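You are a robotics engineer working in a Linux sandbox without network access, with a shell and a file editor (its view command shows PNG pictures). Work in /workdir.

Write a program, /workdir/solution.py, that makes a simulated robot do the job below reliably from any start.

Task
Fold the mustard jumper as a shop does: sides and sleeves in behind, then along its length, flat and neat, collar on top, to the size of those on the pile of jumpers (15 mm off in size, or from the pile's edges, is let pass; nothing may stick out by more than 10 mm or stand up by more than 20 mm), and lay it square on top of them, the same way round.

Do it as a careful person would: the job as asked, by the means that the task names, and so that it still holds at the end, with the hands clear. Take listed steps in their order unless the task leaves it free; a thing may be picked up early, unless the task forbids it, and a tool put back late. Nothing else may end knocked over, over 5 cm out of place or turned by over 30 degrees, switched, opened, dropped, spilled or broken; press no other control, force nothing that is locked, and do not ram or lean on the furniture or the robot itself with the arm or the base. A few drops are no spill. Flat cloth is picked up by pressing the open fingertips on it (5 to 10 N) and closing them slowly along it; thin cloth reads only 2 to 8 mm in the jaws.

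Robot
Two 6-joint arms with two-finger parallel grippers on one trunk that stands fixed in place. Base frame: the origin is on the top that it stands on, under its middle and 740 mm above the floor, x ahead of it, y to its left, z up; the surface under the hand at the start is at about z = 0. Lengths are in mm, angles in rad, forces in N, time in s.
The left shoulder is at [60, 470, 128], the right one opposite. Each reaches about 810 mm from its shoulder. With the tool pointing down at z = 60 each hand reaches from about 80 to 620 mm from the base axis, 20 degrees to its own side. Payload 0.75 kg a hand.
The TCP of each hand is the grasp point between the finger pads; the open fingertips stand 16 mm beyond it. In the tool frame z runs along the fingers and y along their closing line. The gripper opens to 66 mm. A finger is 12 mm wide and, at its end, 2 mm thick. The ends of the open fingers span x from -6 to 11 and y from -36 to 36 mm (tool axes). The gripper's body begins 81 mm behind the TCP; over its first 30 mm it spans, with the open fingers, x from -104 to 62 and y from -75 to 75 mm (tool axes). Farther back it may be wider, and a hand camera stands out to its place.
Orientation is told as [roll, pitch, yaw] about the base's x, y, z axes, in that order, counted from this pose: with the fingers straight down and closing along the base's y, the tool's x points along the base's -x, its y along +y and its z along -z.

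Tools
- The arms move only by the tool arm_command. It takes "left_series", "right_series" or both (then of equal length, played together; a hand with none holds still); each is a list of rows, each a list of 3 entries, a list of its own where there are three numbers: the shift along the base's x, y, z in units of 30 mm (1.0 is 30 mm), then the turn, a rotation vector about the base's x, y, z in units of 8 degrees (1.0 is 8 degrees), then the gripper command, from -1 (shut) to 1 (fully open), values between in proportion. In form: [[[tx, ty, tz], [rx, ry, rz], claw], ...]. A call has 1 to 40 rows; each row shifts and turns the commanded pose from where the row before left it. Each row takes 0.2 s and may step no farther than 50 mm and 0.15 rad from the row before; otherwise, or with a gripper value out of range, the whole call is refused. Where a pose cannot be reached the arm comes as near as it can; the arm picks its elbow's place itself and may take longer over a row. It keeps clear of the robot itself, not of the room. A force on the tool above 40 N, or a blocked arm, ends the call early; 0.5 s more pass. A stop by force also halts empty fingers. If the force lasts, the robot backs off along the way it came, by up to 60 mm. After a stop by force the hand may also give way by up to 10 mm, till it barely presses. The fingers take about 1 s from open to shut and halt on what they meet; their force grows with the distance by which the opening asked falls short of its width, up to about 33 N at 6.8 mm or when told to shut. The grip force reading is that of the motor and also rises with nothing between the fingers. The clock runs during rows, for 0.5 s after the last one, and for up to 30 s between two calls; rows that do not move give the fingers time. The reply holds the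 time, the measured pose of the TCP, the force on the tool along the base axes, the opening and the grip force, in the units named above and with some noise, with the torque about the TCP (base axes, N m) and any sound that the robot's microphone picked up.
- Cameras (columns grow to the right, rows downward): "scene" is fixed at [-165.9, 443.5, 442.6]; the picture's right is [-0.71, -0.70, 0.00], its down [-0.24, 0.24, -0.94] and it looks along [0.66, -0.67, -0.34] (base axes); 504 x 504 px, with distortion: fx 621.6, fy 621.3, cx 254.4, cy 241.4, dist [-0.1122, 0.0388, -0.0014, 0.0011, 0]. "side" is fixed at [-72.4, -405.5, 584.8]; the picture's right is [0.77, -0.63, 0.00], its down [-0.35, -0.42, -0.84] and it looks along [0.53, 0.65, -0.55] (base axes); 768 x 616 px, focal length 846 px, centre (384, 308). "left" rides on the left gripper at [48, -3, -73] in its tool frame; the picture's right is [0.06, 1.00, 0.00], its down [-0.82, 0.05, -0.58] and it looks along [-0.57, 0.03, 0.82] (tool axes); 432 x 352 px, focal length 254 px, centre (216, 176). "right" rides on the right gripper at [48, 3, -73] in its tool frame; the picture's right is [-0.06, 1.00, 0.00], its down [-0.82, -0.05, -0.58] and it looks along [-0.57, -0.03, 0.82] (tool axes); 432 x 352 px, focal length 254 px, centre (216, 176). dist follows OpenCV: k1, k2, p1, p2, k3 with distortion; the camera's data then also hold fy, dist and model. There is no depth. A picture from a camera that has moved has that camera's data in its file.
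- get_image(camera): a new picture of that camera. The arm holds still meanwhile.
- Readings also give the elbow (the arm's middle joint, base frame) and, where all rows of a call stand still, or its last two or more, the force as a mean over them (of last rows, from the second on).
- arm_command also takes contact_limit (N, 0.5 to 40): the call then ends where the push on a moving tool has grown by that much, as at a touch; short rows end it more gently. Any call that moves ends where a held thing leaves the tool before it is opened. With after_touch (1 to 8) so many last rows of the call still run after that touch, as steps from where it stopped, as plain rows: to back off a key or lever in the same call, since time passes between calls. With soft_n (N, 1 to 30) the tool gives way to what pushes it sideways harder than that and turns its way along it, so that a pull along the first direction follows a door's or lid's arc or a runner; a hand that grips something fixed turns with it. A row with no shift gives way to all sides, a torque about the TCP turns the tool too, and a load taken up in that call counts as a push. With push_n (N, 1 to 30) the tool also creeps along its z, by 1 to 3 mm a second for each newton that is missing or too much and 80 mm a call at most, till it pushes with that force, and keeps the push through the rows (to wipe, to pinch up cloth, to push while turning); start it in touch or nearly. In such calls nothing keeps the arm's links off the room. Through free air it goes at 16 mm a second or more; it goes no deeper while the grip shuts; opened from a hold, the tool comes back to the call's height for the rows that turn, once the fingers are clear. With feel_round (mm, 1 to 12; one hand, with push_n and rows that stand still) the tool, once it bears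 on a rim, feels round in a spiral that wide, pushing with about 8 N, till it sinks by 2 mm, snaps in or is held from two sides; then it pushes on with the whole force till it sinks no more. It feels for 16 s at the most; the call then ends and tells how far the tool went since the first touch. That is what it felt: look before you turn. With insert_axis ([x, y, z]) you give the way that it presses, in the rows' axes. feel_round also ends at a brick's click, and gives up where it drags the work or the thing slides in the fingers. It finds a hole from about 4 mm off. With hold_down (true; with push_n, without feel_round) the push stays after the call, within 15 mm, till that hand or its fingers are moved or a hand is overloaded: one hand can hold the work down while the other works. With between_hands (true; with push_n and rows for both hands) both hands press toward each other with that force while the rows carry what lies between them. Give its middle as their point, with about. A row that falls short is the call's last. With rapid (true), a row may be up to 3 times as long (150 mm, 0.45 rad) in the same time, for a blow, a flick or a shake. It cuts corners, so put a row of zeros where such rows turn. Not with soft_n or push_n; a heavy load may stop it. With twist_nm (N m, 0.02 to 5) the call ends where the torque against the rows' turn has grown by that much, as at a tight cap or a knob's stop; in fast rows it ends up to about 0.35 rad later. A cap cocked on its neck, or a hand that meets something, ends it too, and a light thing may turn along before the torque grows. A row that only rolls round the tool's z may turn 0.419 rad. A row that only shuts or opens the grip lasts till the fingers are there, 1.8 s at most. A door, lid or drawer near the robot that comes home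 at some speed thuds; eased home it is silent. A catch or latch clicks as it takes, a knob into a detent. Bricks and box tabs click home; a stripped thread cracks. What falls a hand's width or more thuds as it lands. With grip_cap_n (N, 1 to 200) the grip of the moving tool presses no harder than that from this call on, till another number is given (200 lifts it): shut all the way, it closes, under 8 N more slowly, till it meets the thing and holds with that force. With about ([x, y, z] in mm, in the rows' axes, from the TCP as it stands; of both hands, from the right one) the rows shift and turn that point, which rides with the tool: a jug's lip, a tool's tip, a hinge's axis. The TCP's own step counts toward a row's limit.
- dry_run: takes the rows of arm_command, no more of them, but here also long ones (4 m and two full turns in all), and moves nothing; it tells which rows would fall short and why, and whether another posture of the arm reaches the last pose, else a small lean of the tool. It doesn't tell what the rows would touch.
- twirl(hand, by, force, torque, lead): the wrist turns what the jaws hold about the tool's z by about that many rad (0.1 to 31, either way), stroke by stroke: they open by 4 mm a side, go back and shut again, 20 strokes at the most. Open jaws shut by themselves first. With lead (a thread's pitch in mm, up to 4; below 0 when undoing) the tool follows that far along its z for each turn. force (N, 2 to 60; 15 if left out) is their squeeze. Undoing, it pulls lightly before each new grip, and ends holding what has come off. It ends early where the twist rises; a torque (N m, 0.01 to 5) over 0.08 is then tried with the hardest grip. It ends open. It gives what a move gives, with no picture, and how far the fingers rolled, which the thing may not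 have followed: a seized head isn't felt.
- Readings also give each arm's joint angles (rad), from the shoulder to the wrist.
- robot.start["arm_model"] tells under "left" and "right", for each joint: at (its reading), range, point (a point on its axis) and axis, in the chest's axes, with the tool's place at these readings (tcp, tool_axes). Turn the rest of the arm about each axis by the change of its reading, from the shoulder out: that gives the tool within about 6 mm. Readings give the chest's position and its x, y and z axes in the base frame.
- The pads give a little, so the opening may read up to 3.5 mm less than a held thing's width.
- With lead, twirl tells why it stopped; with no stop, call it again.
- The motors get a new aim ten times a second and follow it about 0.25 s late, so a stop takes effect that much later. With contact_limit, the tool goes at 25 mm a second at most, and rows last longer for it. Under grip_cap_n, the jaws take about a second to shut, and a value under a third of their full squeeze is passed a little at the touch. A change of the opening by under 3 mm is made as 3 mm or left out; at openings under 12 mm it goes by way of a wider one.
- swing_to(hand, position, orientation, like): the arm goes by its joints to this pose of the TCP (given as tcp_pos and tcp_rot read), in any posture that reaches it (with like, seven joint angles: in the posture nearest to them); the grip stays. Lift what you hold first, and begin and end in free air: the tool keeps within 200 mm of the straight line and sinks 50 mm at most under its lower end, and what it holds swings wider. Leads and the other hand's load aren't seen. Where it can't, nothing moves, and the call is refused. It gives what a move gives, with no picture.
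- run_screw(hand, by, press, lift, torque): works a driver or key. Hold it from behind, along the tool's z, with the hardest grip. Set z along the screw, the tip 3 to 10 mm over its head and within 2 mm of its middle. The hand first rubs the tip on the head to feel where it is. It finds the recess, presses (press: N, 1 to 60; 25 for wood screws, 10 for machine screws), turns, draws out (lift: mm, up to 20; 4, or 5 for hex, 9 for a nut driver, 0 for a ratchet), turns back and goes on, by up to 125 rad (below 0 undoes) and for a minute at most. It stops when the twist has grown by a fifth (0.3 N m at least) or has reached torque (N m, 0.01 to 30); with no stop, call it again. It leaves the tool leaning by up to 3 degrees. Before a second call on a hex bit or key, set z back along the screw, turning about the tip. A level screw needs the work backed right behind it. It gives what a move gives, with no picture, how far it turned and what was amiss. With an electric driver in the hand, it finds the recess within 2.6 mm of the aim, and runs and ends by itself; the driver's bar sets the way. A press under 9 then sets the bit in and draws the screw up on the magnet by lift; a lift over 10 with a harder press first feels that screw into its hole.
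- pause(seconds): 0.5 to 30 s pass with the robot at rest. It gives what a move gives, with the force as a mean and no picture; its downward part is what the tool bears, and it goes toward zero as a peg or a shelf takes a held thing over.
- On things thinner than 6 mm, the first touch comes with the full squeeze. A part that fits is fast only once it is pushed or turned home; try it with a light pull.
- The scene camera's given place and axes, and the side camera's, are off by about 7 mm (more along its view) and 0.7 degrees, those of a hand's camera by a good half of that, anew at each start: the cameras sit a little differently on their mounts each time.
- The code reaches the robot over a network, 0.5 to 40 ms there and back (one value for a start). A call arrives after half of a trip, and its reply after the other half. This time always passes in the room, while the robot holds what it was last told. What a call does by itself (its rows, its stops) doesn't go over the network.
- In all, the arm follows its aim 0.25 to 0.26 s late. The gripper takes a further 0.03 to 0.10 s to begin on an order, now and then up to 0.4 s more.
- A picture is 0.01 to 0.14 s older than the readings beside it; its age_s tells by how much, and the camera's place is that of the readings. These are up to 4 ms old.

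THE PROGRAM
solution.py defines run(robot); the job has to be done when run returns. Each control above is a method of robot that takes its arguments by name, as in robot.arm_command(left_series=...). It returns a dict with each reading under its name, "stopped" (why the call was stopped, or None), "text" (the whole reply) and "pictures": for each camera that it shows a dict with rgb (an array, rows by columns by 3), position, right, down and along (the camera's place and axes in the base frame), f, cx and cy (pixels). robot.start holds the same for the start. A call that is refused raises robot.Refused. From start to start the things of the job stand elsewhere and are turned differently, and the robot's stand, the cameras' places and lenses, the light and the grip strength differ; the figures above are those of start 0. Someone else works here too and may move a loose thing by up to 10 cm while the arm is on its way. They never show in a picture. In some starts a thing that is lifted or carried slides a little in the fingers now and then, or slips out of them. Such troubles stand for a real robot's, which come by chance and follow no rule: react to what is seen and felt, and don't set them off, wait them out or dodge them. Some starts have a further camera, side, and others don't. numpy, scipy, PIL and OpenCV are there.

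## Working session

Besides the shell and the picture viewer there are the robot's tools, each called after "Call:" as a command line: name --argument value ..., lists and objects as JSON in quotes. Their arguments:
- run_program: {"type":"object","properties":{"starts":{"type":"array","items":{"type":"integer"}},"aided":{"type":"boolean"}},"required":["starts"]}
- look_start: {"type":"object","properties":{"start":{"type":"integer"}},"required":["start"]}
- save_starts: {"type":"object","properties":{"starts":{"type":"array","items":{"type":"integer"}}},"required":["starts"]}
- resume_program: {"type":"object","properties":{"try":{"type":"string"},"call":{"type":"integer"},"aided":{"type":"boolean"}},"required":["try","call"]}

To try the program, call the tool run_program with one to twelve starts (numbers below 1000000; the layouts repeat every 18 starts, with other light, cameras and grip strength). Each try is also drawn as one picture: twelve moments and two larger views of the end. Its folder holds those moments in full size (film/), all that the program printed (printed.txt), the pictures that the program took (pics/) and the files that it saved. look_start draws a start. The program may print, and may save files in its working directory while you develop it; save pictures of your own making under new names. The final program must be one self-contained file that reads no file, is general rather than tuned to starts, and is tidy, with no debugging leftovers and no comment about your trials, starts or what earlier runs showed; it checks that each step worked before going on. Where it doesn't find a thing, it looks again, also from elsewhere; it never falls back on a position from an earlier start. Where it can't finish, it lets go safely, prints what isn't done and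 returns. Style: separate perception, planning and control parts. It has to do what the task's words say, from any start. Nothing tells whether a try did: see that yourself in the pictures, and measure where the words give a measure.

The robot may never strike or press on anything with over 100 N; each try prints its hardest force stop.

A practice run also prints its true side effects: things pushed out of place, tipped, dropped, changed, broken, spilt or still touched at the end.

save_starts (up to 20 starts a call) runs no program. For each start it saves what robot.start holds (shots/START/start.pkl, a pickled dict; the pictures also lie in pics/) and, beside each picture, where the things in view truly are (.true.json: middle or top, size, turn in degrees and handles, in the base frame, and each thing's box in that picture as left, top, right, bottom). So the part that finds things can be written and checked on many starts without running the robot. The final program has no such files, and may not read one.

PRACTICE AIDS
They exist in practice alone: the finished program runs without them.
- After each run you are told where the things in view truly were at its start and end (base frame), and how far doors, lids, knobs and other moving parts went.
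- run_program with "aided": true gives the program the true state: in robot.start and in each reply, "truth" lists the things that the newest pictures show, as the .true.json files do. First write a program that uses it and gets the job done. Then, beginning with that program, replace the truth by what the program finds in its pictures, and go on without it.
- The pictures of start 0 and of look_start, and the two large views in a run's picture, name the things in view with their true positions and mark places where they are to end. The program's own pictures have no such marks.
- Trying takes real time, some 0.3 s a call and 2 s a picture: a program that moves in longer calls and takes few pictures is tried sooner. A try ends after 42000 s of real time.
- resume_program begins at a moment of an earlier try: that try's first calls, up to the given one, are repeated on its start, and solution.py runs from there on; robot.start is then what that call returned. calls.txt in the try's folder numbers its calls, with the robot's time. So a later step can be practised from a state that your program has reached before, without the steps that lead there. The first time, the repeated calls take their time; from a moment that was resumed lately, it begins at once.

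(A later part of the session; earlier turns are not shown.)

```bash
cd /workdir/dev; cat src/b_perception.py
```

```text
# ---------------------------------------------------------------------------------------------
# Perception
# ---------------------------------------------------------------------------------------------

# The cut of the jumper lying flat: u from the back of the neck to the hem, v to the left.
HALF_CUT = np.array([(1, 0), (-1, 22), (-12, 49), (2, 64), (36, 150), (50, 177), (70, 208),
                     (85, 231), (120, 267), (155, 302), (200, 343), (247, 384), (284, 353),
                     (266, 319), (158, 155), (168, 153), (243, 153), (330, 136), (367, 133)], float)
CUT = Shape(densified(np.vstack([HALF_CUT, (HALF_CUT * [1, -1])[:0:-1]]), 4))
ARMPIT = np.array([158.0, 157.0])
BODY_LENGTH = 367
FLAT_HEIGHT = 2
TIP_WEIGHT = 10                 # a corner counts as this many points of the outline
TIP_CORNERS = np.array([(7.2, -33.5), (-2.4, -33.5), (7.2, 33.5), (-2.4, 33.5)])    # tool axes


def disc(diameter):
    return cv2.getStructuringElement(cv2.MORPH_ELLIPSE, (diameter, diameter))


class View:
    """A hand camera's picture, sorted by colour, and the place that it was taken from."""
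    ZOOM = 2

    def __init__(self, picture, arm):
        self.arm, self.joints = arm, arm.joints
        self.focal = self.ZOOM * np.array([picture["f"], picture.get("fy") or picture["f"]])
        self.centre = self.ZOOM * np.array([picture["cx"], picture["cy"]]) - 0.5
        self.read_position = np.array(picture["position"], float)
        self.read_axes = np.array([picture[key] for key in ("right", "down", "along")]).T
        self.mount, self.tcp = arm.read_axes, arm.read_tcp
        self.correct(arm.errors)
        rgb = cv2.resize(picture["rgb"], None, fx=self.ZOOM, fy=self.ZOOM,
                         interpolation=cv2.INTER_CUBIC)
        if picture.get("dist") is not None:
            lens = np.vstack([np.c_[np.diag(self.focal), self.centre], [0, 0, 1]])
            rgb = cv2.undistort(rgb, lens, np.array(picture["dist"], float))
        hue, saturation, value = cv2.split(cv2.cvtColor(rgb, cv2.COLOR_RGB2HSV))
        yellowish = (hue > 12) & (hue < 34)
        self.hue, self.value = hue.astype(int), value
        self.mustard = yellowish & (saturation > 120) & (value > 60)
        self.coloured = ~yellowish & (saturation > 100) & (value > 35)
        self.table = (saturation < 60) & (value > 100)
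        dark = ((value < 80) & ~self.coloured).astype(np.uint8)
        self.hidden = cv2.dilate(cv2.morphologyEx(dark, cv2.MORPH_OPEN, disc(11)), disc(15)) > 0
        self.hidden[:5] = self.hidden[-5:] = self.hidden[:, :5] = self.hidden[:, -5:] = True

    def correct(self, errors):
        position = self.read_position + self.mount @ errors[9:12]
        axes = rotation(self.mount @ errors[12:]) @ self.read_axes
        self.position, self.axes = self.arm.truly(position, axes, self.joints, errors)
        self.in_tool = (position - self.tcp) @ self.mount, self.mount.T @ axes

    def of_hue(self, hue):
        return self.coloured & (np.abs(wrapped(self.hue - hue, 180)) < 14)

    def rays(self, pixels):
        return np.c_[(pixels - self.centre) / self.focal, np.ones(len(pixels))]

    def cast(self, pixels, z):
        """Where the rays through these pixels come down to this height."""
        rays = self.rays(pixels) @ self.axes.T
        drop = np.maximum(-rays[:, 2:], 0.05)
        return self.position[:2] + rays[:, :2] * (self.position[2] - z) / drop

    def at_fingertips(self, pixels):
        """Where the rays through these pixels pass the fingertips, in tool axes."""
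        position, axes = self.in_tool
        rays = self.rays(pixels) @ axes.T
        return position[:2] + rays[:, :2] * (FINGERTIPS[2] - position[2]) / rays[:, 2:]

    def from_above(self, layer, grid, z):
        """A layer of the picture at the grid's places; zero where it is not in view."""
        ahead = (np.dstack([grid, np.full(grid.shape[:2], z)]) - self.position) @ self.axes
        pixels = self.centre + self.focal * ahead[..., :2] / np.maximum(ahead[..., 2:], 1e-3)
        pixels = np.clip(pixels, -10, 1e4).astype(np.float32)
        return cv2.remap(layer.astype(np.uint8), pixels[..., 0], pixels[..., 1], cv2.INTER_NEAREST)

    def edge(self, mask):
        """The pixels at which the mask's large patches are seen to end."""
        contours = cv2.findContours(mask.astype(np.uint8), cv2.RETR_EXTERNAL,
                                    cv2.CHAIN_APPROX_NONE)[0]
        pixels = np.vstack([c[:, 0] for c in contours if cv2.contourArea(c) > 3000]
                           + [np.zeros((0, 2), int)])
        return pixels[~self.hidden[pixels[:, 1], pixels[:, 0]]][::5].astype(float)


def table_grid(centre, reach, step=1.0):
    steps = np.arange(-reach, reach, step)
    return centre + np.stack(np.meshgrid(steps, steps, indexing="ij"), -1)


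def mustard_shape(views, centre, z, carve=True):
    """The jumper's outline from above, and the share of it that is seen to end there."""
    grid = table_grid(centre, 520)
    cloth = np.any([v.from_above(v.mustard & ~v.hidden, grid, z) for v in views], axis=0)
    clear = np.any([v.from_above(~v.mustard & ~v.hidden, grid, z) for v in views], axis=0)
    mask = (cloth & ~clear if carve else cloth).astype(np.uint8)
    mask = cv2.morphologyEx(cv2.morphologyEx(mask, cv2.MORPH_CLOSE, disc(7)), cv2.MORPH_OPEN,
                            disc(5))
    contours = cv2.findContours(mask, cv2.RETR_EXTERNAL, cv2.CHAIN_APPROX_NONE)[0]
    largest = max(contours, key=cv2.contourArea, default=None)
    if largest is None or cv2.contourArea(largest) < 8000:
        return None, 0.0
    columns, rows = largest[:, 0].T
    seen = cv2.dilate(clear.astype(np.uint8), disc(7))[rows, columns].mean()
    return Shape(grid[rows, columns]), seen


def landmarks(open_sides):
    """The points of the cut that stay on the outline while these sides are not folded."""
    u, v = CUT.points.T
    ends = (u < 20) | (u > 360)
    body = ends | ((u > 250) & (np.abs(v) < 160))
    return CUT.points[(np.isin(np.sign(v), open_sides) & body) | (ends & (np.abs(v) < 62))]


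def overhang(shape, frame, side):
    """How far the outline reaches out from the centre line."""
    return (side * frame.local(shape.points)[:, 1]).max()


def align(shape, marks, guess):
    """The frame near the guess that puts the marks on the outline, and their usual miss."""
    shifts = table_grid(np.zeros(2), 128, 8).reshape(-1, 1, 2)
    choices = []
    for turn in range(-30, 31, 5):
        frame = guess.moved(turn=turn)
        frame = Frame(*(frame.origin + guess.world(marks.mean(0)) - frame.world(marks.mean(0))),
                      frame.heading)
        misses = np.abs(shape.distance(frame.world(marks[::2]) + shifts))
        cost = np.minimum(misses, 25).mean(axis=1)
        choices.append((cost.min(), *(frame.origin + shifts[cost.argmin(), 0]), frame.heading))
    fit = least_squares(lambda x: shape.distance(Frame(*x).world(marks)), min(choices)[1:],
                        loss="cauchy", f_scale=3, x_scale=[1, 1, 0.3])
    return Frame(*fit.x), np.median(np.abs(fit.fun))


def tip_corners(views):
    """The pixels of the open fingertips' corners: all that stays dark in one camera's views."""
    value = np.max([view.value for view in views], axis=0)
    pixels = np.argwhere(cv2.morphologyEx(np.uint8(value < 115), cv2.MORPH_OPEN, disc(3)))[:, ::-1]
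    places = views[0].at_fingertips(pixels)
    corners = []
    for corner, upward in zip(TIP_CORNERS, (1.3, -0.12, 1.3, -0.12)):
        near = np.abs(places - corner).max(axis=1) < 16
        if not near.any():
            raise Setback("a fingertip is not in its camera's view")
        reach = pixels[near] @ unit([-np.sign(corner[1]), -upward])
        corners.append(pixels[near][reach > reach.max() - 0.7].mean(axis=0))
    return np.array(corners)


def calibrate(arms, views, frame):
    """Both arms' errors and the flat jumper's frame, from its outline and the fingertips."""
    edges = [(view, view.edge(view.mustard)) for view in views]
    edges = [(view, pixels[np.abs(CUT.distance(frame.local(view.cast(pixels, FLAT_HEIGHT)))) < 90])
             for view, pixels in edges]
    edges = [(view, pixels) for view, pixels in edges if len(pixels) > 30]

    def errors_in(x):
        return dict(zip(HANDS, x[3:].reshape(2, -1) * ERROR_SIZES))

    def misses(x):
        errors, place, result = errors_in(x), Frame(*x[:3]), []
        for view, pixels in edges:
            view.correct(errors[view.arm.hand])
            points = view.cast(pixels, FLAT_HEIGHT)
            ranges = np.hypot(np.linalg.norm(points - view.position[:2], axis=1), view.position[2])
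            result.append(CUT.distance(place.local(points)) * 250 / ranges)
        return result

    def all_misses(x):
        outline = misses(x)
        tips = [2 * (view.at_fingertips(corners) - TIP_CORNERS).ravel() for view, corners in fingers]
        return np.concatenate(outline + tips * TIP_WEIGHT + [x[3:]])

    own = [[view for view, _ in edges if view.arm is arm] for arm in arms.values()]
    if min(map(len, own)) < 4:
        raise Setback("the jumper is in too few pictures")
    fingers = [(of_hand[0], tip_corners(of_hand)) for of_hand in own]
    x = np.r_[frame.x, frame.y, frame.heading, np.zeros(2 * len(ERROR_SIZES))]
    for loss, scale in (("soft_l1", 8), ("soft_l1", 1.5), ("cauchy", 1.5)):
        x = least_squares(all_misses, x, loss=loss, f_scale=scale, max_nfev=12).x
    if max(np.median(np.abs(miss)) for miss in misses(x)) > 3:
        raise Setback("the pictures of the jumper do not agree")
    return errors_in(x), Frame(*x[:3])


def fit_box(points_at, guess, free_height=False):
    """The rectangle through an outline; points_at gives the outline for a supposed height."""
    def box_of(x):
        return Box(Frame(*x[:3]), x[3], x[4], x[5] if free_height else guess.height)

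    points = points_at(guess.height)
    if len(points) < 60:
        return None
    centre, _, angle = cv2.minAreaRect(points.astype(np.float32))
    frame = Frame(*centre, guess.frame.heading + wrapped(angle - guess.frame.heading, 90))
    x = start = np.r_[frame.x, frame.y, frame.heading, np.ptp(frame.local(points), axis=0) - 10,
                      [guess.height] * free_height]

    def misses(x):
        box = box_of(x)
        return np.r_[box.distance(points_at(box.height)), 0.2 * (x - start)]

    for scale in (6, 2):
        x = least_squares(misses, x, loss="soft_l1", f_scale=scale).x
    return box_of(x)


def pile_patch(view, z):
    """The middle and the hue of the coloured patch of a pile's size that lies on the table."""
    step = 2.0
    grid = table_grid(view.position[:2], 450, step)
    coloured = view.from_above(view.coloured & ~view.hidden, grid, z)
    coloured = cv2.morphologyEx(coloured, cv2.MORPH_OPEN, disc(7))
    table = view.from_above(view.table & ~view.hidden, grid, z) > 0
    count, labels = cv2.connectedComponents(coloured)
    choices = []
    for label in range(1, count):
        patch = (labels == label).astype(np.uint8)
        ring = cv2.dilate(patch, disc(21)) > cv2.dilate(patch, disc(9))
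        if 110 ** 2 < patch.sum() * step ** 2 < 290 ** 2 and table[ring].mean() > 0.55:
            hue = np.bincount(view.from_above(view.hue, grid, z)[patch > 0]).argmax()
            choices.append((table[ring].mean(), *grid[patch > 0].mean(axis=0), hue))
    if not choices:
        return None, None
    _, x, y, hue = max(choices)
    return np.array([x, y]), hue


def top_box(views, masks, guess):
    """The rectangle of the masked top of the pile; several views also give its height."""
    edges = []
    for view, mask in zip(views, masks):
        mask = cv2.morphologyEx(mask.astype(np.uint8), cv2.MORPH_OPEN, disc(5))
        pixels = view.edge(mask)
        near = np.linalg.norm(view.cast(pixels, guess.height) - guess.frame.origin, axis=1) < 170
        edges.append((view, pixels[near]))
    return fit_box(lambda z: np.vstack([view.cast(pixels, z) for view, pixels in edges]), guess,
                   free_height=len(views) > 1)


def collar_turn(view, box):
    """The turn that puts the collar at the near end of the box, found by its ribs and seams."""
    detail = cv2.absdiff(cv2.GaussianBlur(view.value, (0, 0), 2),
                         cv2.GaussianBlur(view.value, (0, 0), 6))
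    detail[cv2.dilate(view.hidden.astype(np.uint8), disc(25)) > 0] = 0
    patch = table_grid(np.array([-box.length / 2 + 45, 0]), 28)
    marks = {turn: view.from_above(detail, box.frame.moved(turn=turn).world(patch),
                                   box.height + 10).mean() for turn in (0, 90, 180, -90)}
    return max(marks, key=lambda turn: marks[turn] * (1.5 if turn == 0 else 1))


def mismatch(view, mask, shape, z, around):
    """The share of the mask near this place that clearly contradicts the shape."""
    grid = table_grid(around, 110, 2)
    steep = np.linalg.norm(grid - view.position[:2], axis=-1) < 1.3 * view.position[2]
    distance = shape.distance(grid)
    telling = steep & (np.abs(distance) > 14) & (view.from_above(~view.hidden, grid, z) > 0)
    wrong = (view.from_above(mask, grid, z) > 0) != (distance < 0)
    return wrong[telling].mean() if telling.any() else 0.0
```

```bash
cd /workdir/dev; A=.9 python3 sheet.py 024 'sleeveR_end_*,side1_end_*,side2_end_*,length_end_*,square_left@1,square_end_*' 12 2400
```

```text
(no output)
```

View /tmp/s.png

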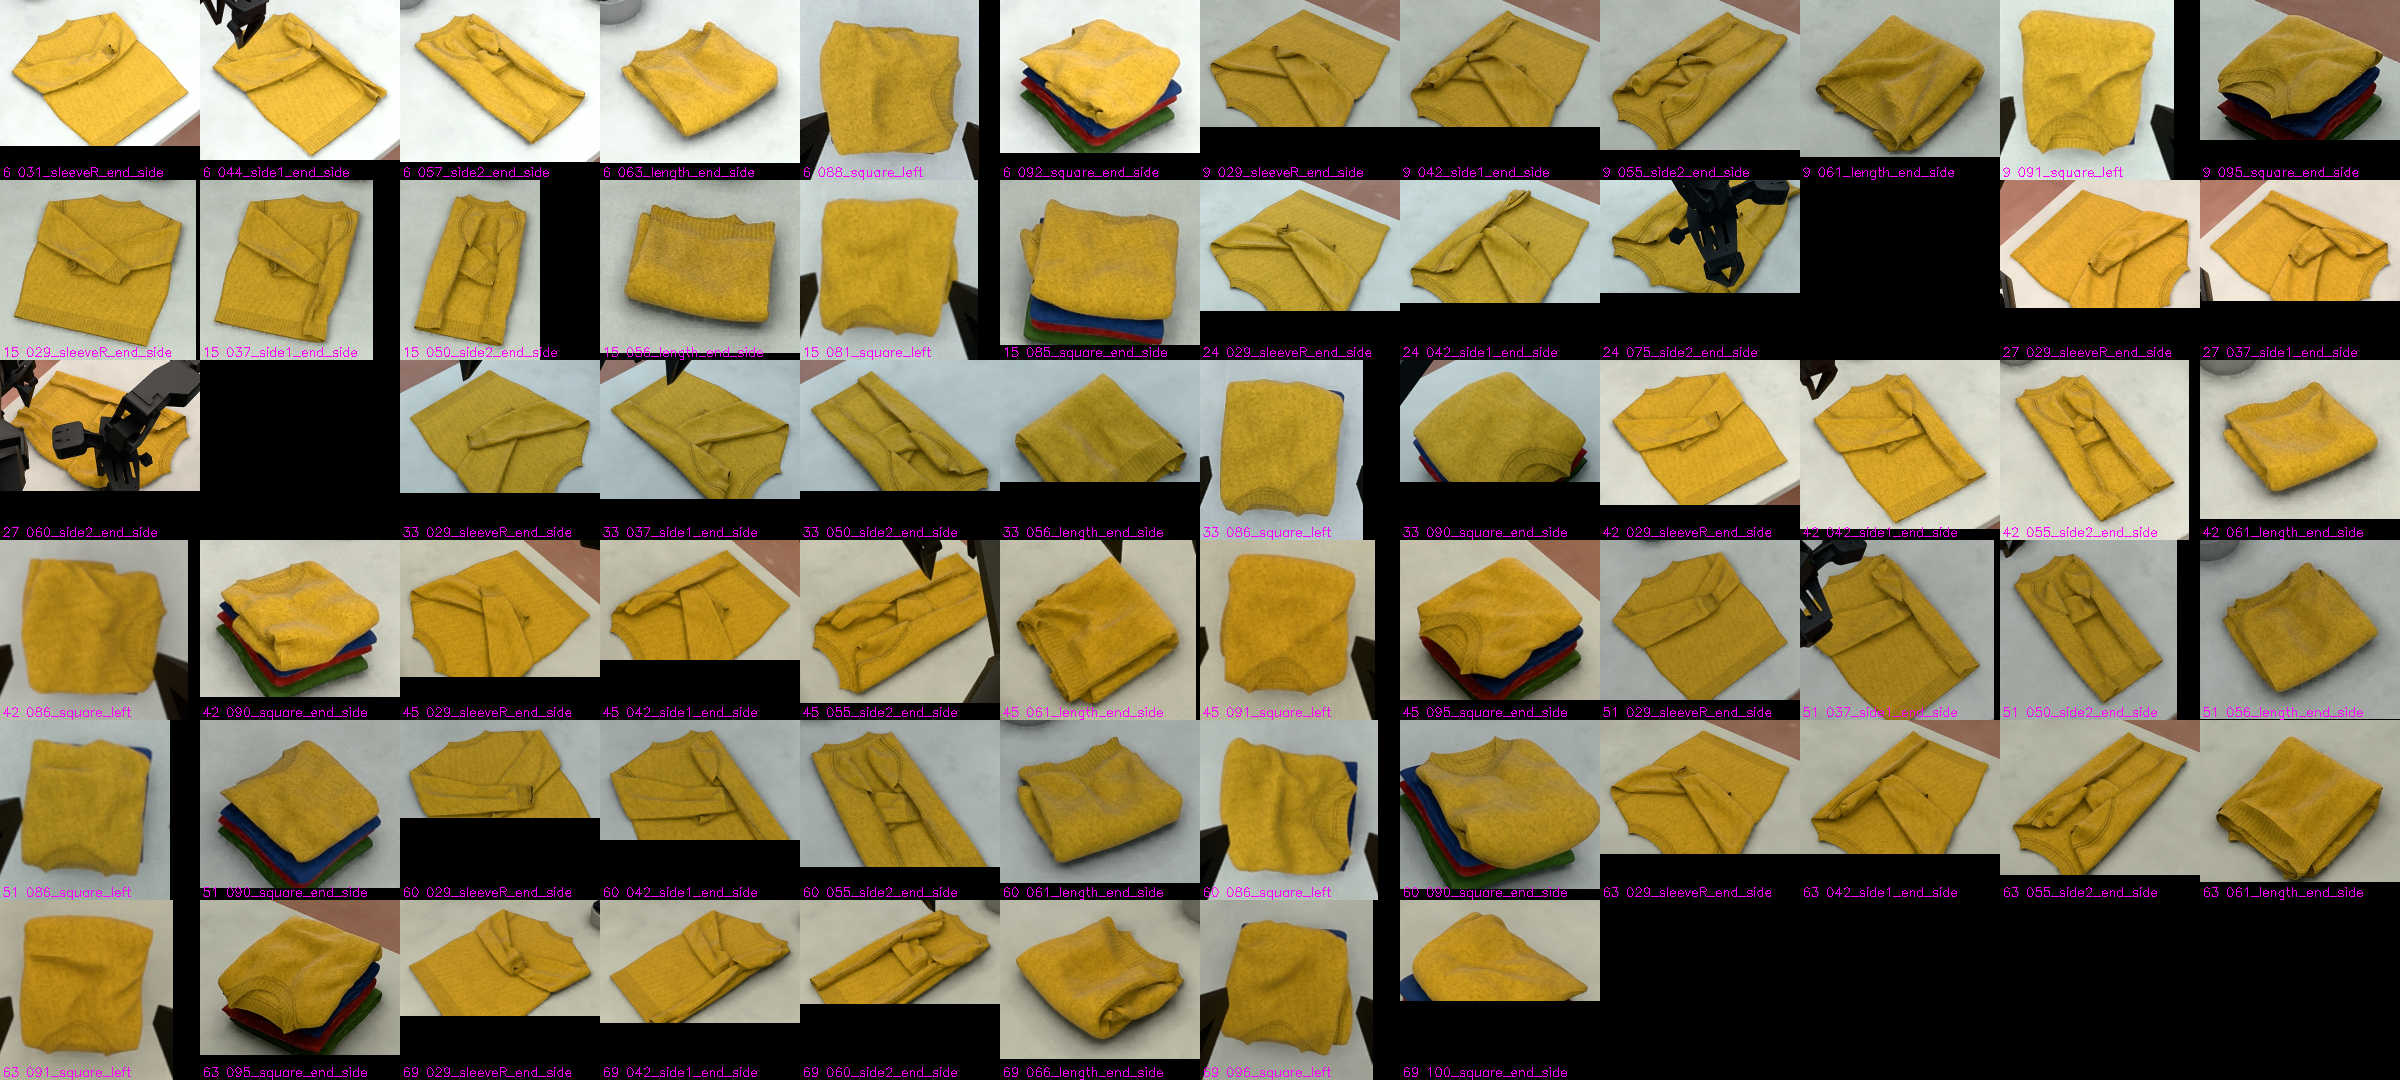

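```bash
cd /workdir/dev; A=.85 python3 sheet.py 024_start15,024_start33,024_start51,024_start69,024_start45,024_start63,024_start9,024_start6 'lay_laid_*,square_before_*,square_left@3,square_end_*' 6 2100; cat ../runs/024_start15/log.txt | tail -60
```

```text
  hold |r [402, -401, 4] e[1, 5, 12] F18 g3.0
  hold |r [347, -3, 21] e[-3, -2, 0] F0 g2.6
  level |r [347, -4, 14] e[-2, -3, 1] F0 g2.6
  align (136,-55,1.7) miss 4.0  T:M neck[147, -62, 2] c[321, -58, 5] top23
== side1 call 73 t 94 real 523
  press |r [194, 98, 4] e[-1, 1, 12] F8 g26.1 |l [464, 79, 0] e[4, -4, -4] F14 g25.1
  hold |r [197, 98, 4] e[3, 0, 11] F8 g2.6 |l [463, 77, 0] e[4, -5, -4] F12 g4.6
  hold |r [198, -2, 23] e[0, -2, -9] F-1 g2.6 |l [465, 19, 13] e[3, 0, -11] F1 g3.6
  level |r [198, -3, 23] e[0, -2, -9] F-1 g2.6 |l [464, 20, 11] e[2, 1, -26] F0 g3.6
  align (141,-41,1.0) miss 1.9  T:M neck[144, -56, 2] c[319, -63, 7] top28
  frame (141,-41,1.0) 
  across [-167, 90] [-168, 89] [-165, 88] [-154, 89] [-145, 83] [-138, 82] along [-6, 365] [4, 365] [-4, 363]
== side2 call 96 t 125 real 872
  press |l [419, 7, 5] e[0, 1, -3] F13 g66.0 |r [232, 5, 8] e[2, 1, 9] F8 g66.0
   slid |l [414, 71, 5] e[-5, -7, -3] F11 g66.0 |r [232, 76, 8] e[2, -2, 9] F6 g66.0
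  align (128,20,1.9) miss 1.1  T:M neck[143, 21, 2] c[315, 6, 6] top25 b(373,548,-30) r(372,552,-29) g(374,544,-31)
  frame (128,20,1.9) 
  across [-157, 100] [-159, 100] [-159, 96] [-152, 94] [-145, 92] [-134, 90] along [3, 366] [12, 366] [6, 366]
  press |l [193, -134, 5] e[2, -6, 0] F14 g26.4 |r [461, -97, 2] e[1, 1, 9] F11 g25.7
  hold |l [198, -133, 4] e[6, -5, -1] F9 g2.6 |r [460, -94, 3] e[0, 4, 9] F13 g5.9
  hold |l [190, 1, 11] e[3, -2, -20] F-1 g2.6 |r [457, -21, 21] e[-1, -2, -2] F0 g5.0
  level |l [189, 6, 24] e[2, 3, -27] F-2 g2.3 |r [458, -19, 16] e[0, -1, 1] F2 g5.0
  frame (129,21,1.4)  T:M neck[136, 4, 2] c[311, 15, 8] top28 b(373,548,-30) r(372,552,-29)
  across [-86, 86] [-87, 87] [-87, 86] [-88, 90] [-89, 85] [-83, 87] along [-3, 367] [5, 367] [5, 365]
== length call 131 t 168 real 1329
  press |l [485, 97, 5] e[2, -3, 7] F15 g32.0 |r [490, -35, 7] e[1, 2, 15] F10 g32.0
  hold |l [486, 97, 5] e[3, -3, 6] F11 g4.0 |r [489, -34, 7] e[1, 4, 15] F12 g4.3
  hold |l [167, 93, 36] e[4, 1, -4] F2 g4.0 |r [166, -45, 47] e[2, 0, 7] F1 g4.0
  level |l [166, 93, 31] e[3, 1, -4] F1 g4.0 |r [165, -45, 32] e[2, 0, 7] F1 g4.0
  packet (226,23,-176.6) 171x178 h0  T:M neck[140, -6, 2] c[249, 15, 16] top51
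  across [-92, 89] [-89, 88] [-89, 91] along [-86, 81] [-87, 88] [-88, 85] [-84, 90] [-81, 86]
== turn call 152 t 192 real 1696
  press |l [265, 63, 15] e[0, -2, 0] F10 g65.7 |r [188, -19, 11] e[1, 0, 13] F7 g66.0
   slid |l [257, -21, 15] e[2, 0, 0] F10 g65.3 |r [330, -102, 11] e[-4, 3, 13] F10 g65.7
  packet (290,-60,-92.1) 166x177 h0  T:M neck[301, -159, 2] c[293, -49, 15] top51
  across [-91, 87] [-89, 89] [-90, 92] along [-81, 83] [-86, 84] [-89, 83] [-79, 85] [-73, 88]
  press |l [330, -19, 14] e[0, -1, 3] F10 g65.3 |r [254, -97, 14] e[5, 5, 11] F6 g66.0
   slid |l [260, -107, 14] e[6, 0, 3] F11 g65.3 |r [332, -186, 12] e[-3, 5, 9] F10 g66.0
  packet (296,-150,-9.1) 167x178 h0  T:M neck[386, -158, 2] c[276, -154, 14] top45
  across [-92, 87] [-88, 89] [-91, 92] along [-82, 80] [-85, 81] [-88, 87] [-82, 85] [-78, 88]
== fetch call 190 t 232 real 2435
  top (371,553,-30.4) 172x167 h58  T:M neck[386, -158, 2] c[276, -154, 14] top45 b(373,548,-30) r(372,552,-29) g(374,544,-31)
  press |l [376, 554, 67] e[5, 1, 0] F16 g66.0
   slid |l [346, 171, 69] e[11, 7, 2] F15 g64.7
  top (341,167,4.5) 175x169 h58  T:M neck[386, -158, 2] c[276, -154, 14] top45 b(341,158,5) r(337,150,6) g(343,149,4)
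== lay call 205 t 258 real 2474
  top (341,166,4.5) 174x170 h58  T:M neck[386, -158, 2] c[276, -154, 14] top45 b(341,158,5) r(337,150,6) g(343,149,4)
  packet (296,-150,-8.9) 168x178 h0  T:M neck[386, -158, 2] c[276, -154, 14] top45 b(341,158,5) r(337,150,6) g(343,149,4)
  across [-92, 86] [-88, 90] [-90, 92] along [-83, 79] [-85, 82] [-88, 87] [-82, 86] [-78, 89]
  press |l [238, -87, 13] e[1, -3, 13] F15 g45.5 |r [218, -195, 16] e[2, 1, 12] F6 g45.9
  hold |l [239, -89, 14] e[2, -5, 13] F15 g12.2 |r [219, -194, 16] e[4, 2, 12] F7 g6.9
  hold |l [379, 225, 95] e[-14, -1, -9] F1 g10.6 |r [399, 114, 105] e[-3, -1, 1] F2 g6.6
  level |l [379, 225, 95] e[-14, -1, -9] F1 g10.6 |r [401, 114, 97] e[-1, -2, 6] F5 g6.6
== square call 231 t 288 real 3148
  top (333,167,4.8) 174x182 h88  T:M neck[237, 173, 53] c[350, 162, 90] top114 b(341,158,5) r(337,150,6) g(343,149,4)
  press |l [376, 221, 91] e[6, -3, -3] F7 g66.0 |r [379, 118, 91] e[0, 3, 15] F11 g65.7
  press |l [317, 220, 91] e[1, 0, -1] F7 g65.7 |r [326, 111, 89] e[1, 1, 7] F12 g65.3
  top (335,169,3.6) 177x187 h82  T:M neck[239, 174, 52] c[351, 163, 89] top111 b(341,158,5) r(337,150,6) g(343,149,4)
== return call 261
END [] t 323 real 3513  T:M neck[239, 174, 52] c[351, 163, 89] top111 b(341,158,5) r(337,150,6) g(343,149,4)
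```

View /tmp/s.png

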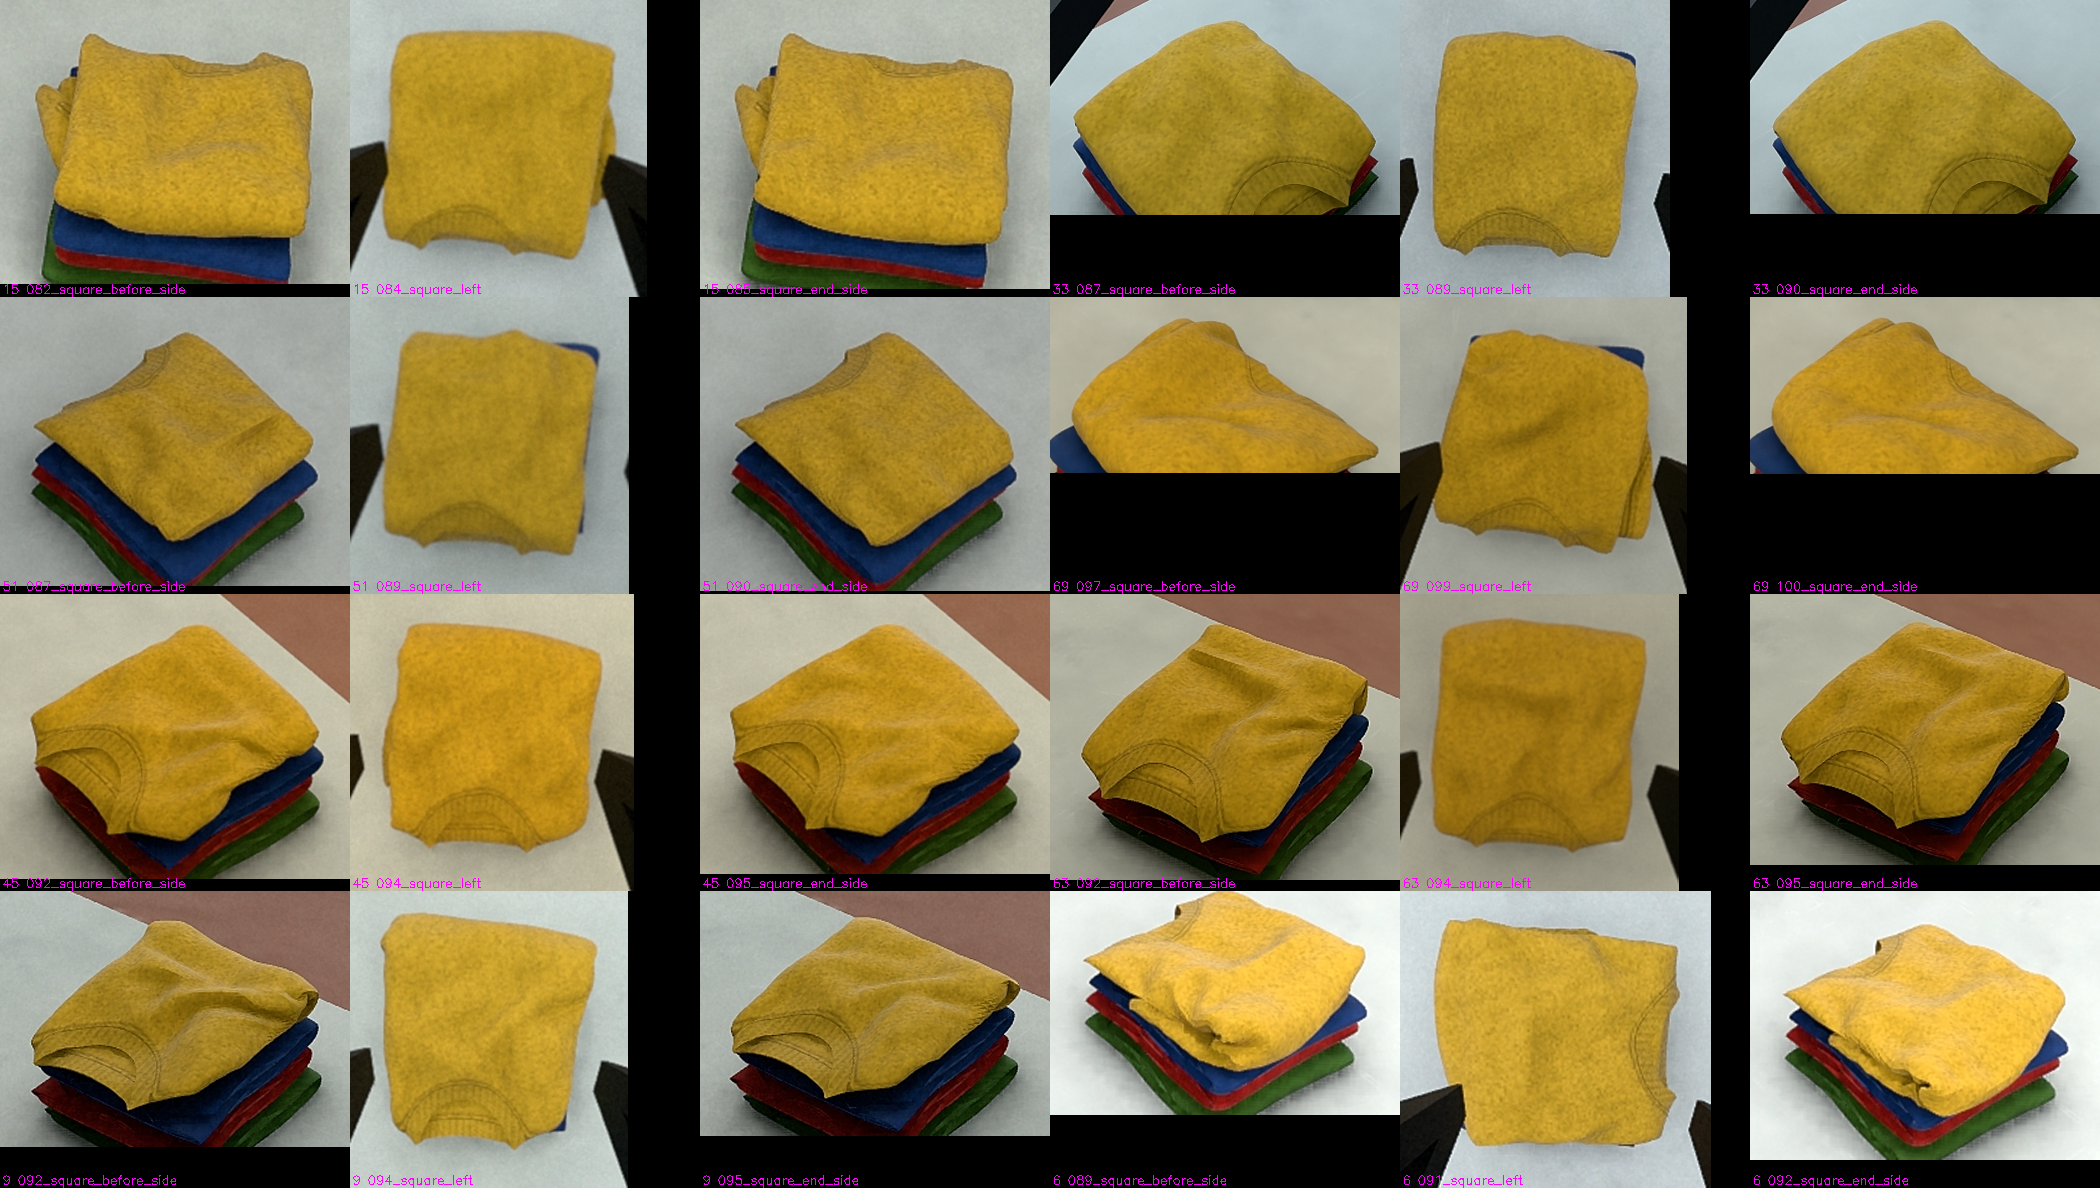

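```bash
cd /workdir/dev; A=1.5 python3 sheet.py 024_start9,024_start6,024_start15,024_start33,024_start45,024_start42,024_start51,024_start63,024_start60,024_start69 'side2_map@-1' 5 1900; grep -h -A3 "== length" ../runs/024_*/log.txt | head -0; for s in 9 6 15 33 45 42 51 63 60 69; do echo $s $(grep -B2 "== length" ../runs/024_start$s/log.txt | grep across); done;  for s in 9 6 15 33 45 42 51 63 60 69; do echo $s $(grep -B1 "== turn" ../runs/024_start$s/log.txt | grep across); done
```

```text
9 across [-87, 85] [-87, 88] [-87, 87] [-86, 88] [-87, 86] [-81, 84] along [3, 369] [6, 367] [9, 366]
6 across [-84, 84] [-83, 86] [-80, 84] [-83, 81] [-82, 78] [-76, 89] along [-7, 365] [8, 367] [-1, 365]
15 across [-86, 86] [-87, 87] [-87, 86] [-88, 90] [-89, 85] [-83, 87] along [-3, 367] [5, 367] [5, 365]
33 across [-84, 89] [-86, 89] [-86, 85] [-87, 84] [-86, 85] [-84, 87] along [-2, 372] [6, 367] [2, 365]
45 across [-86, 87] [-86, 89] [-86, 85] [-84, 85] [-81, 81] [-75, 80] along [-1, 367] [8, 367] [4, 366]
42 across [-86, 84] [-86, 84] [-83, 84] [-84, 85] [-87, 82] [-82, 85] along [0, 369] [12, 367] [2, 369]
51 across [-88, 88] [-89, 94] [-88, 90] [-88, 88] [-85, 86] [-79, 84] along [-5, 368] [6, 367] [-1, 367]
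63 across [-86, 88] [-87, 86] [-87, 86] [-86, 87] [-84, 85] [-76, 80] along [-4, 366] [6, 367] [1, 365]
60 across [-83, 87] [-85, 85] [-85, 83] [-85, 84] [-83, 84] [-77, 83] along [-7, 364] [7, 367] [-3, 367]
69 across [-85, 86] [-87, 91] [-89, 99] [-90, 89] [-87, 87] [-80, 85] along [-2, 373] [9, 367] [1, 370]
9 across [-89, 88] [-90, 92] [-84, 89] along [-84, 86] [-86, 85] [-88, 82] [-84, 91] [-81, 91]
6 across [-86, 85] [-85, 85] [-83, 84] along [-86, 81] [-89, 93] [-92, 86] [-89, 103] [-88, 91]
15 across [-92, 89] [-89, 88] [-89, 91] along [-86, 81] [-87, 88] [-88, 85] [-84, 90] [-81, 86]
33 across [-87, 84] [-89, 88] [-88, 89] along [-85, 80] [-85, 88] [-87, 83] [-85, 91] [-86, 88]
45 across [-87, 86] [-91, 89] [-80, 87] along [-86, 89] [-86, 90] [-89, 84] [-87, 90] [-84, 89]
42 across [-87, 86] [-89, 89] [-85, 89] along [-86, 88] [-86, 87] [-87, 85] [-85, 92] [-83, 90]
51 across [-83, 89] [-90, 91] [-85, 86] along [-84, 89] [-83, 91] [-86, 82] [-85, 93] [-85, 83]
63 across [-86, 86] [-88, 89] [-85, 86] along [-83, 84] [-84, 88] [-86, 83] [-84, 88] [-85, 86]
60 across [-87, 87] [-88, 86] [-86, 83] along [-84, 90] [-87, 93] [-89, 83] [-86, 90] [-84, 88]
69 across [-88, 87] [-92, 89] [-84, 90] along [-86, 86] [-87, 98] [-89, 85] [-86, 95] [-88, 80]
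```

View /tmp/s.png

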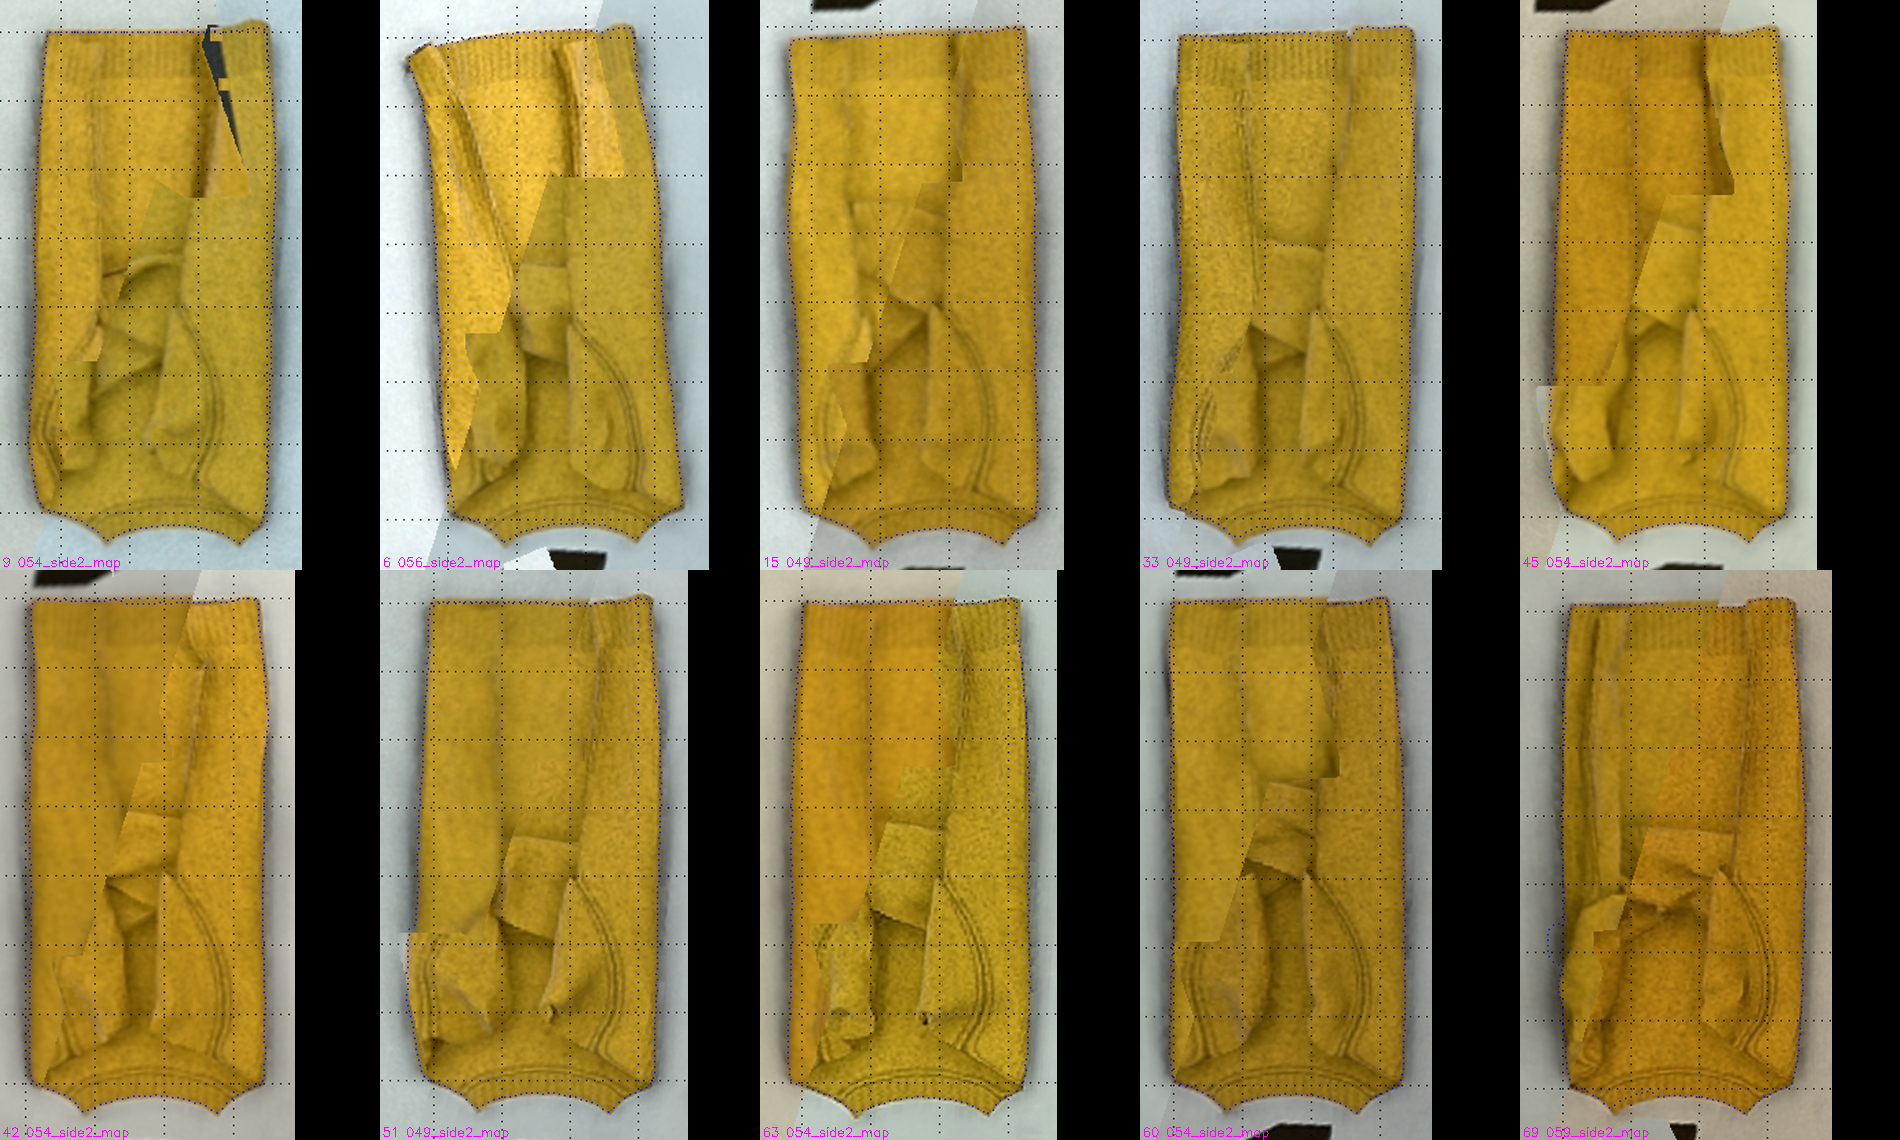

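```bash
cd /workdir/dev; A=.8 python3 sheet.py 024_start9,024_start33,024_start45,024_start51,024_start63 'side1_map@-2,side1_close_right,side1_map@-1,side2_close_left,side2_end_*' 5 2200;  for s in 9 33 45 51 63; do echo $s; sed -n '/== side1/,/== length/p' ../runs/024_start$s/log.txt | grep -E "hold|level"; done
```

```text
9
  hold |r [195, 110, 5] e[2, 1, 13] F8 g7.3 |l [465, 88, 0] e[3, -7, 11] F14 g2.1
  hold |r [193, 23, 20] e[0, -4, -12] F-2 g2.9 |l [464, 31, 24] e[2, 2, 1] F0 g2.1
  level |r [192, 20, 23] e[0, -7, -16] F-2 g2.9 |l [462, 30, 12] e[0, 1, -5] F1 g2.1
  hold |l [199, -130, 4] e[3, -2, 12] F8 g2.3 |r [467, -91, 5] e[3, 4, 11] F12 g3.6
  hold |l [199, 24, 24] e[2, 0, -8] F-1 g2.3 |r [466, -18, 24] e[2, -2, 1] F0 g3.6
  level |l [199, 25, 23] e[2, 1, -8] F-1 g2.3 |r [464, -16, 17] e[0, 0, 3] F1 g3.6
33
  hold |r [201, 111, 4] e[3, 1, 5] F5 g2.9 |l [463, 81, 0] e[2, -4, 12] F12 g2.9
  hold |r [200, -13, 20] e[-1, -2, -14] F-0 g2.5 |l [463, 19, 29] e[1, 1, 3] F2 g2.2
  level |r [200, -15, 24] e[-1, -4, -18] F-3 g2.5 |l [462, 19, 12] e[0, 2, -4] F-0 g2.2
  hold |l [194, -121, 3] e[2, 0, 10] F7 g2.5 |r [465, -98, 2] e[3, 3, -3] F6 g1.9
  hold |l [195, 2, 24] e[1, 2, -10] F-0 g2.5 |r [466, -24, 23] e[2, -1, -3] F-1 g1.9
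  level |l [195, 3, 23] e[1, 2, -10] F-1 g2.5 |r [467, -22, 19] e[3, 2, 2] F2 g1.9
45
  hold |r [194, 117, 5] e[2, 3, 7] F5 g2.9 |l [466, 92, 0] e[2, -5, 12] F13 g2.8
  hold |r [189, 28, 19] e[3, 0, -13] F-1 g2.8 |l [467, 24, 27] e[1, -1, 4] F1 g2.6
  level |r [189, 25, 22] e[3, -3, -18] F-2 g2.8 |l [466, 24, 17] e[0, -1, 4] F2 g2.6
  hold |l [201, -132, 4] e[4, -1, 6] F9 g3.3 |r [468, -92, 4] e[3, 8, 10] F15 g2.4
  hold |l [196, 4, 24] e[2, 1, -8] F-2 g3.0 |r [471, -21, 24] e[2, 1, 1] F-0 g2.3
  level |l [196, 5, 24] e[2, 1, -8] F-1 g3.0 |r [469, -21, 14] e[0, 1, 0] F1 g2.3
51
  hold |r [207, 113, 4] e[5, 4, 11] F11 g2.5 |l [466, 82, 1] e[3, -3, 13] F8 g2.7
  hold |r [204, -9, 21] e[1, 2, -11] F-0 g2.3 |l [471, 17, 28] e[2, -1, 5] F1 g2.5
  level |r [203, -12, 21] e[1, -2, -16] F-1 g2.3 |l [470, 18, 13] e[1, 0, 4] F1 g2.5
  hold |l [202, -141, 6] e[3, -1, 13] F9 g2.7 |r [464, -97, 2] e[3, 6, 8] F15 g3.6
  hold |l [200, 10, 28] e[3, -1, -3] F-1 g2.7 |r [465, -38, 19] e[-1, -1, -4] F1 g3.6
  level |l [200, 10, 27] e[3, -1, 6] F0 g2.7 |r [466, -37, 16] e[0, -1, -3] F0 g3.6
63
  hold |r [203, 128, 2] e[5, 2, 16] F10 g4.3 |l [466, 93, -1] e[3, -5, 10] F14 g3.2
  hold |r [200, 25, 28] e[4, 0, -12] F-1 g3.8 |l [463, 33, 31] e[2, 0, -3] F1 g3.0
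  level |r [200, 22, 30] e[3, -3, -16] F-2 g3.8 |l [463, 32, 28] e[1, -1, 3] F1 g3.0
  hold |l [202, -130, 3] e[5, -3, 11] F6 g2.7 |r [465, -89, 1] e[2, 6, 13] F13 g3.8
  hold |l [200, 3, 30] e[2, -1, -10] F-1 g2.4 |r [464, -39, 34] e[2, -2, 0] F0 g3.5
  level |l [200, 3, 30] e[3, -1, -10] F-1 g2.4 |r [462, -38, 19] e[-1, -1, -5] F0 g3.5
```

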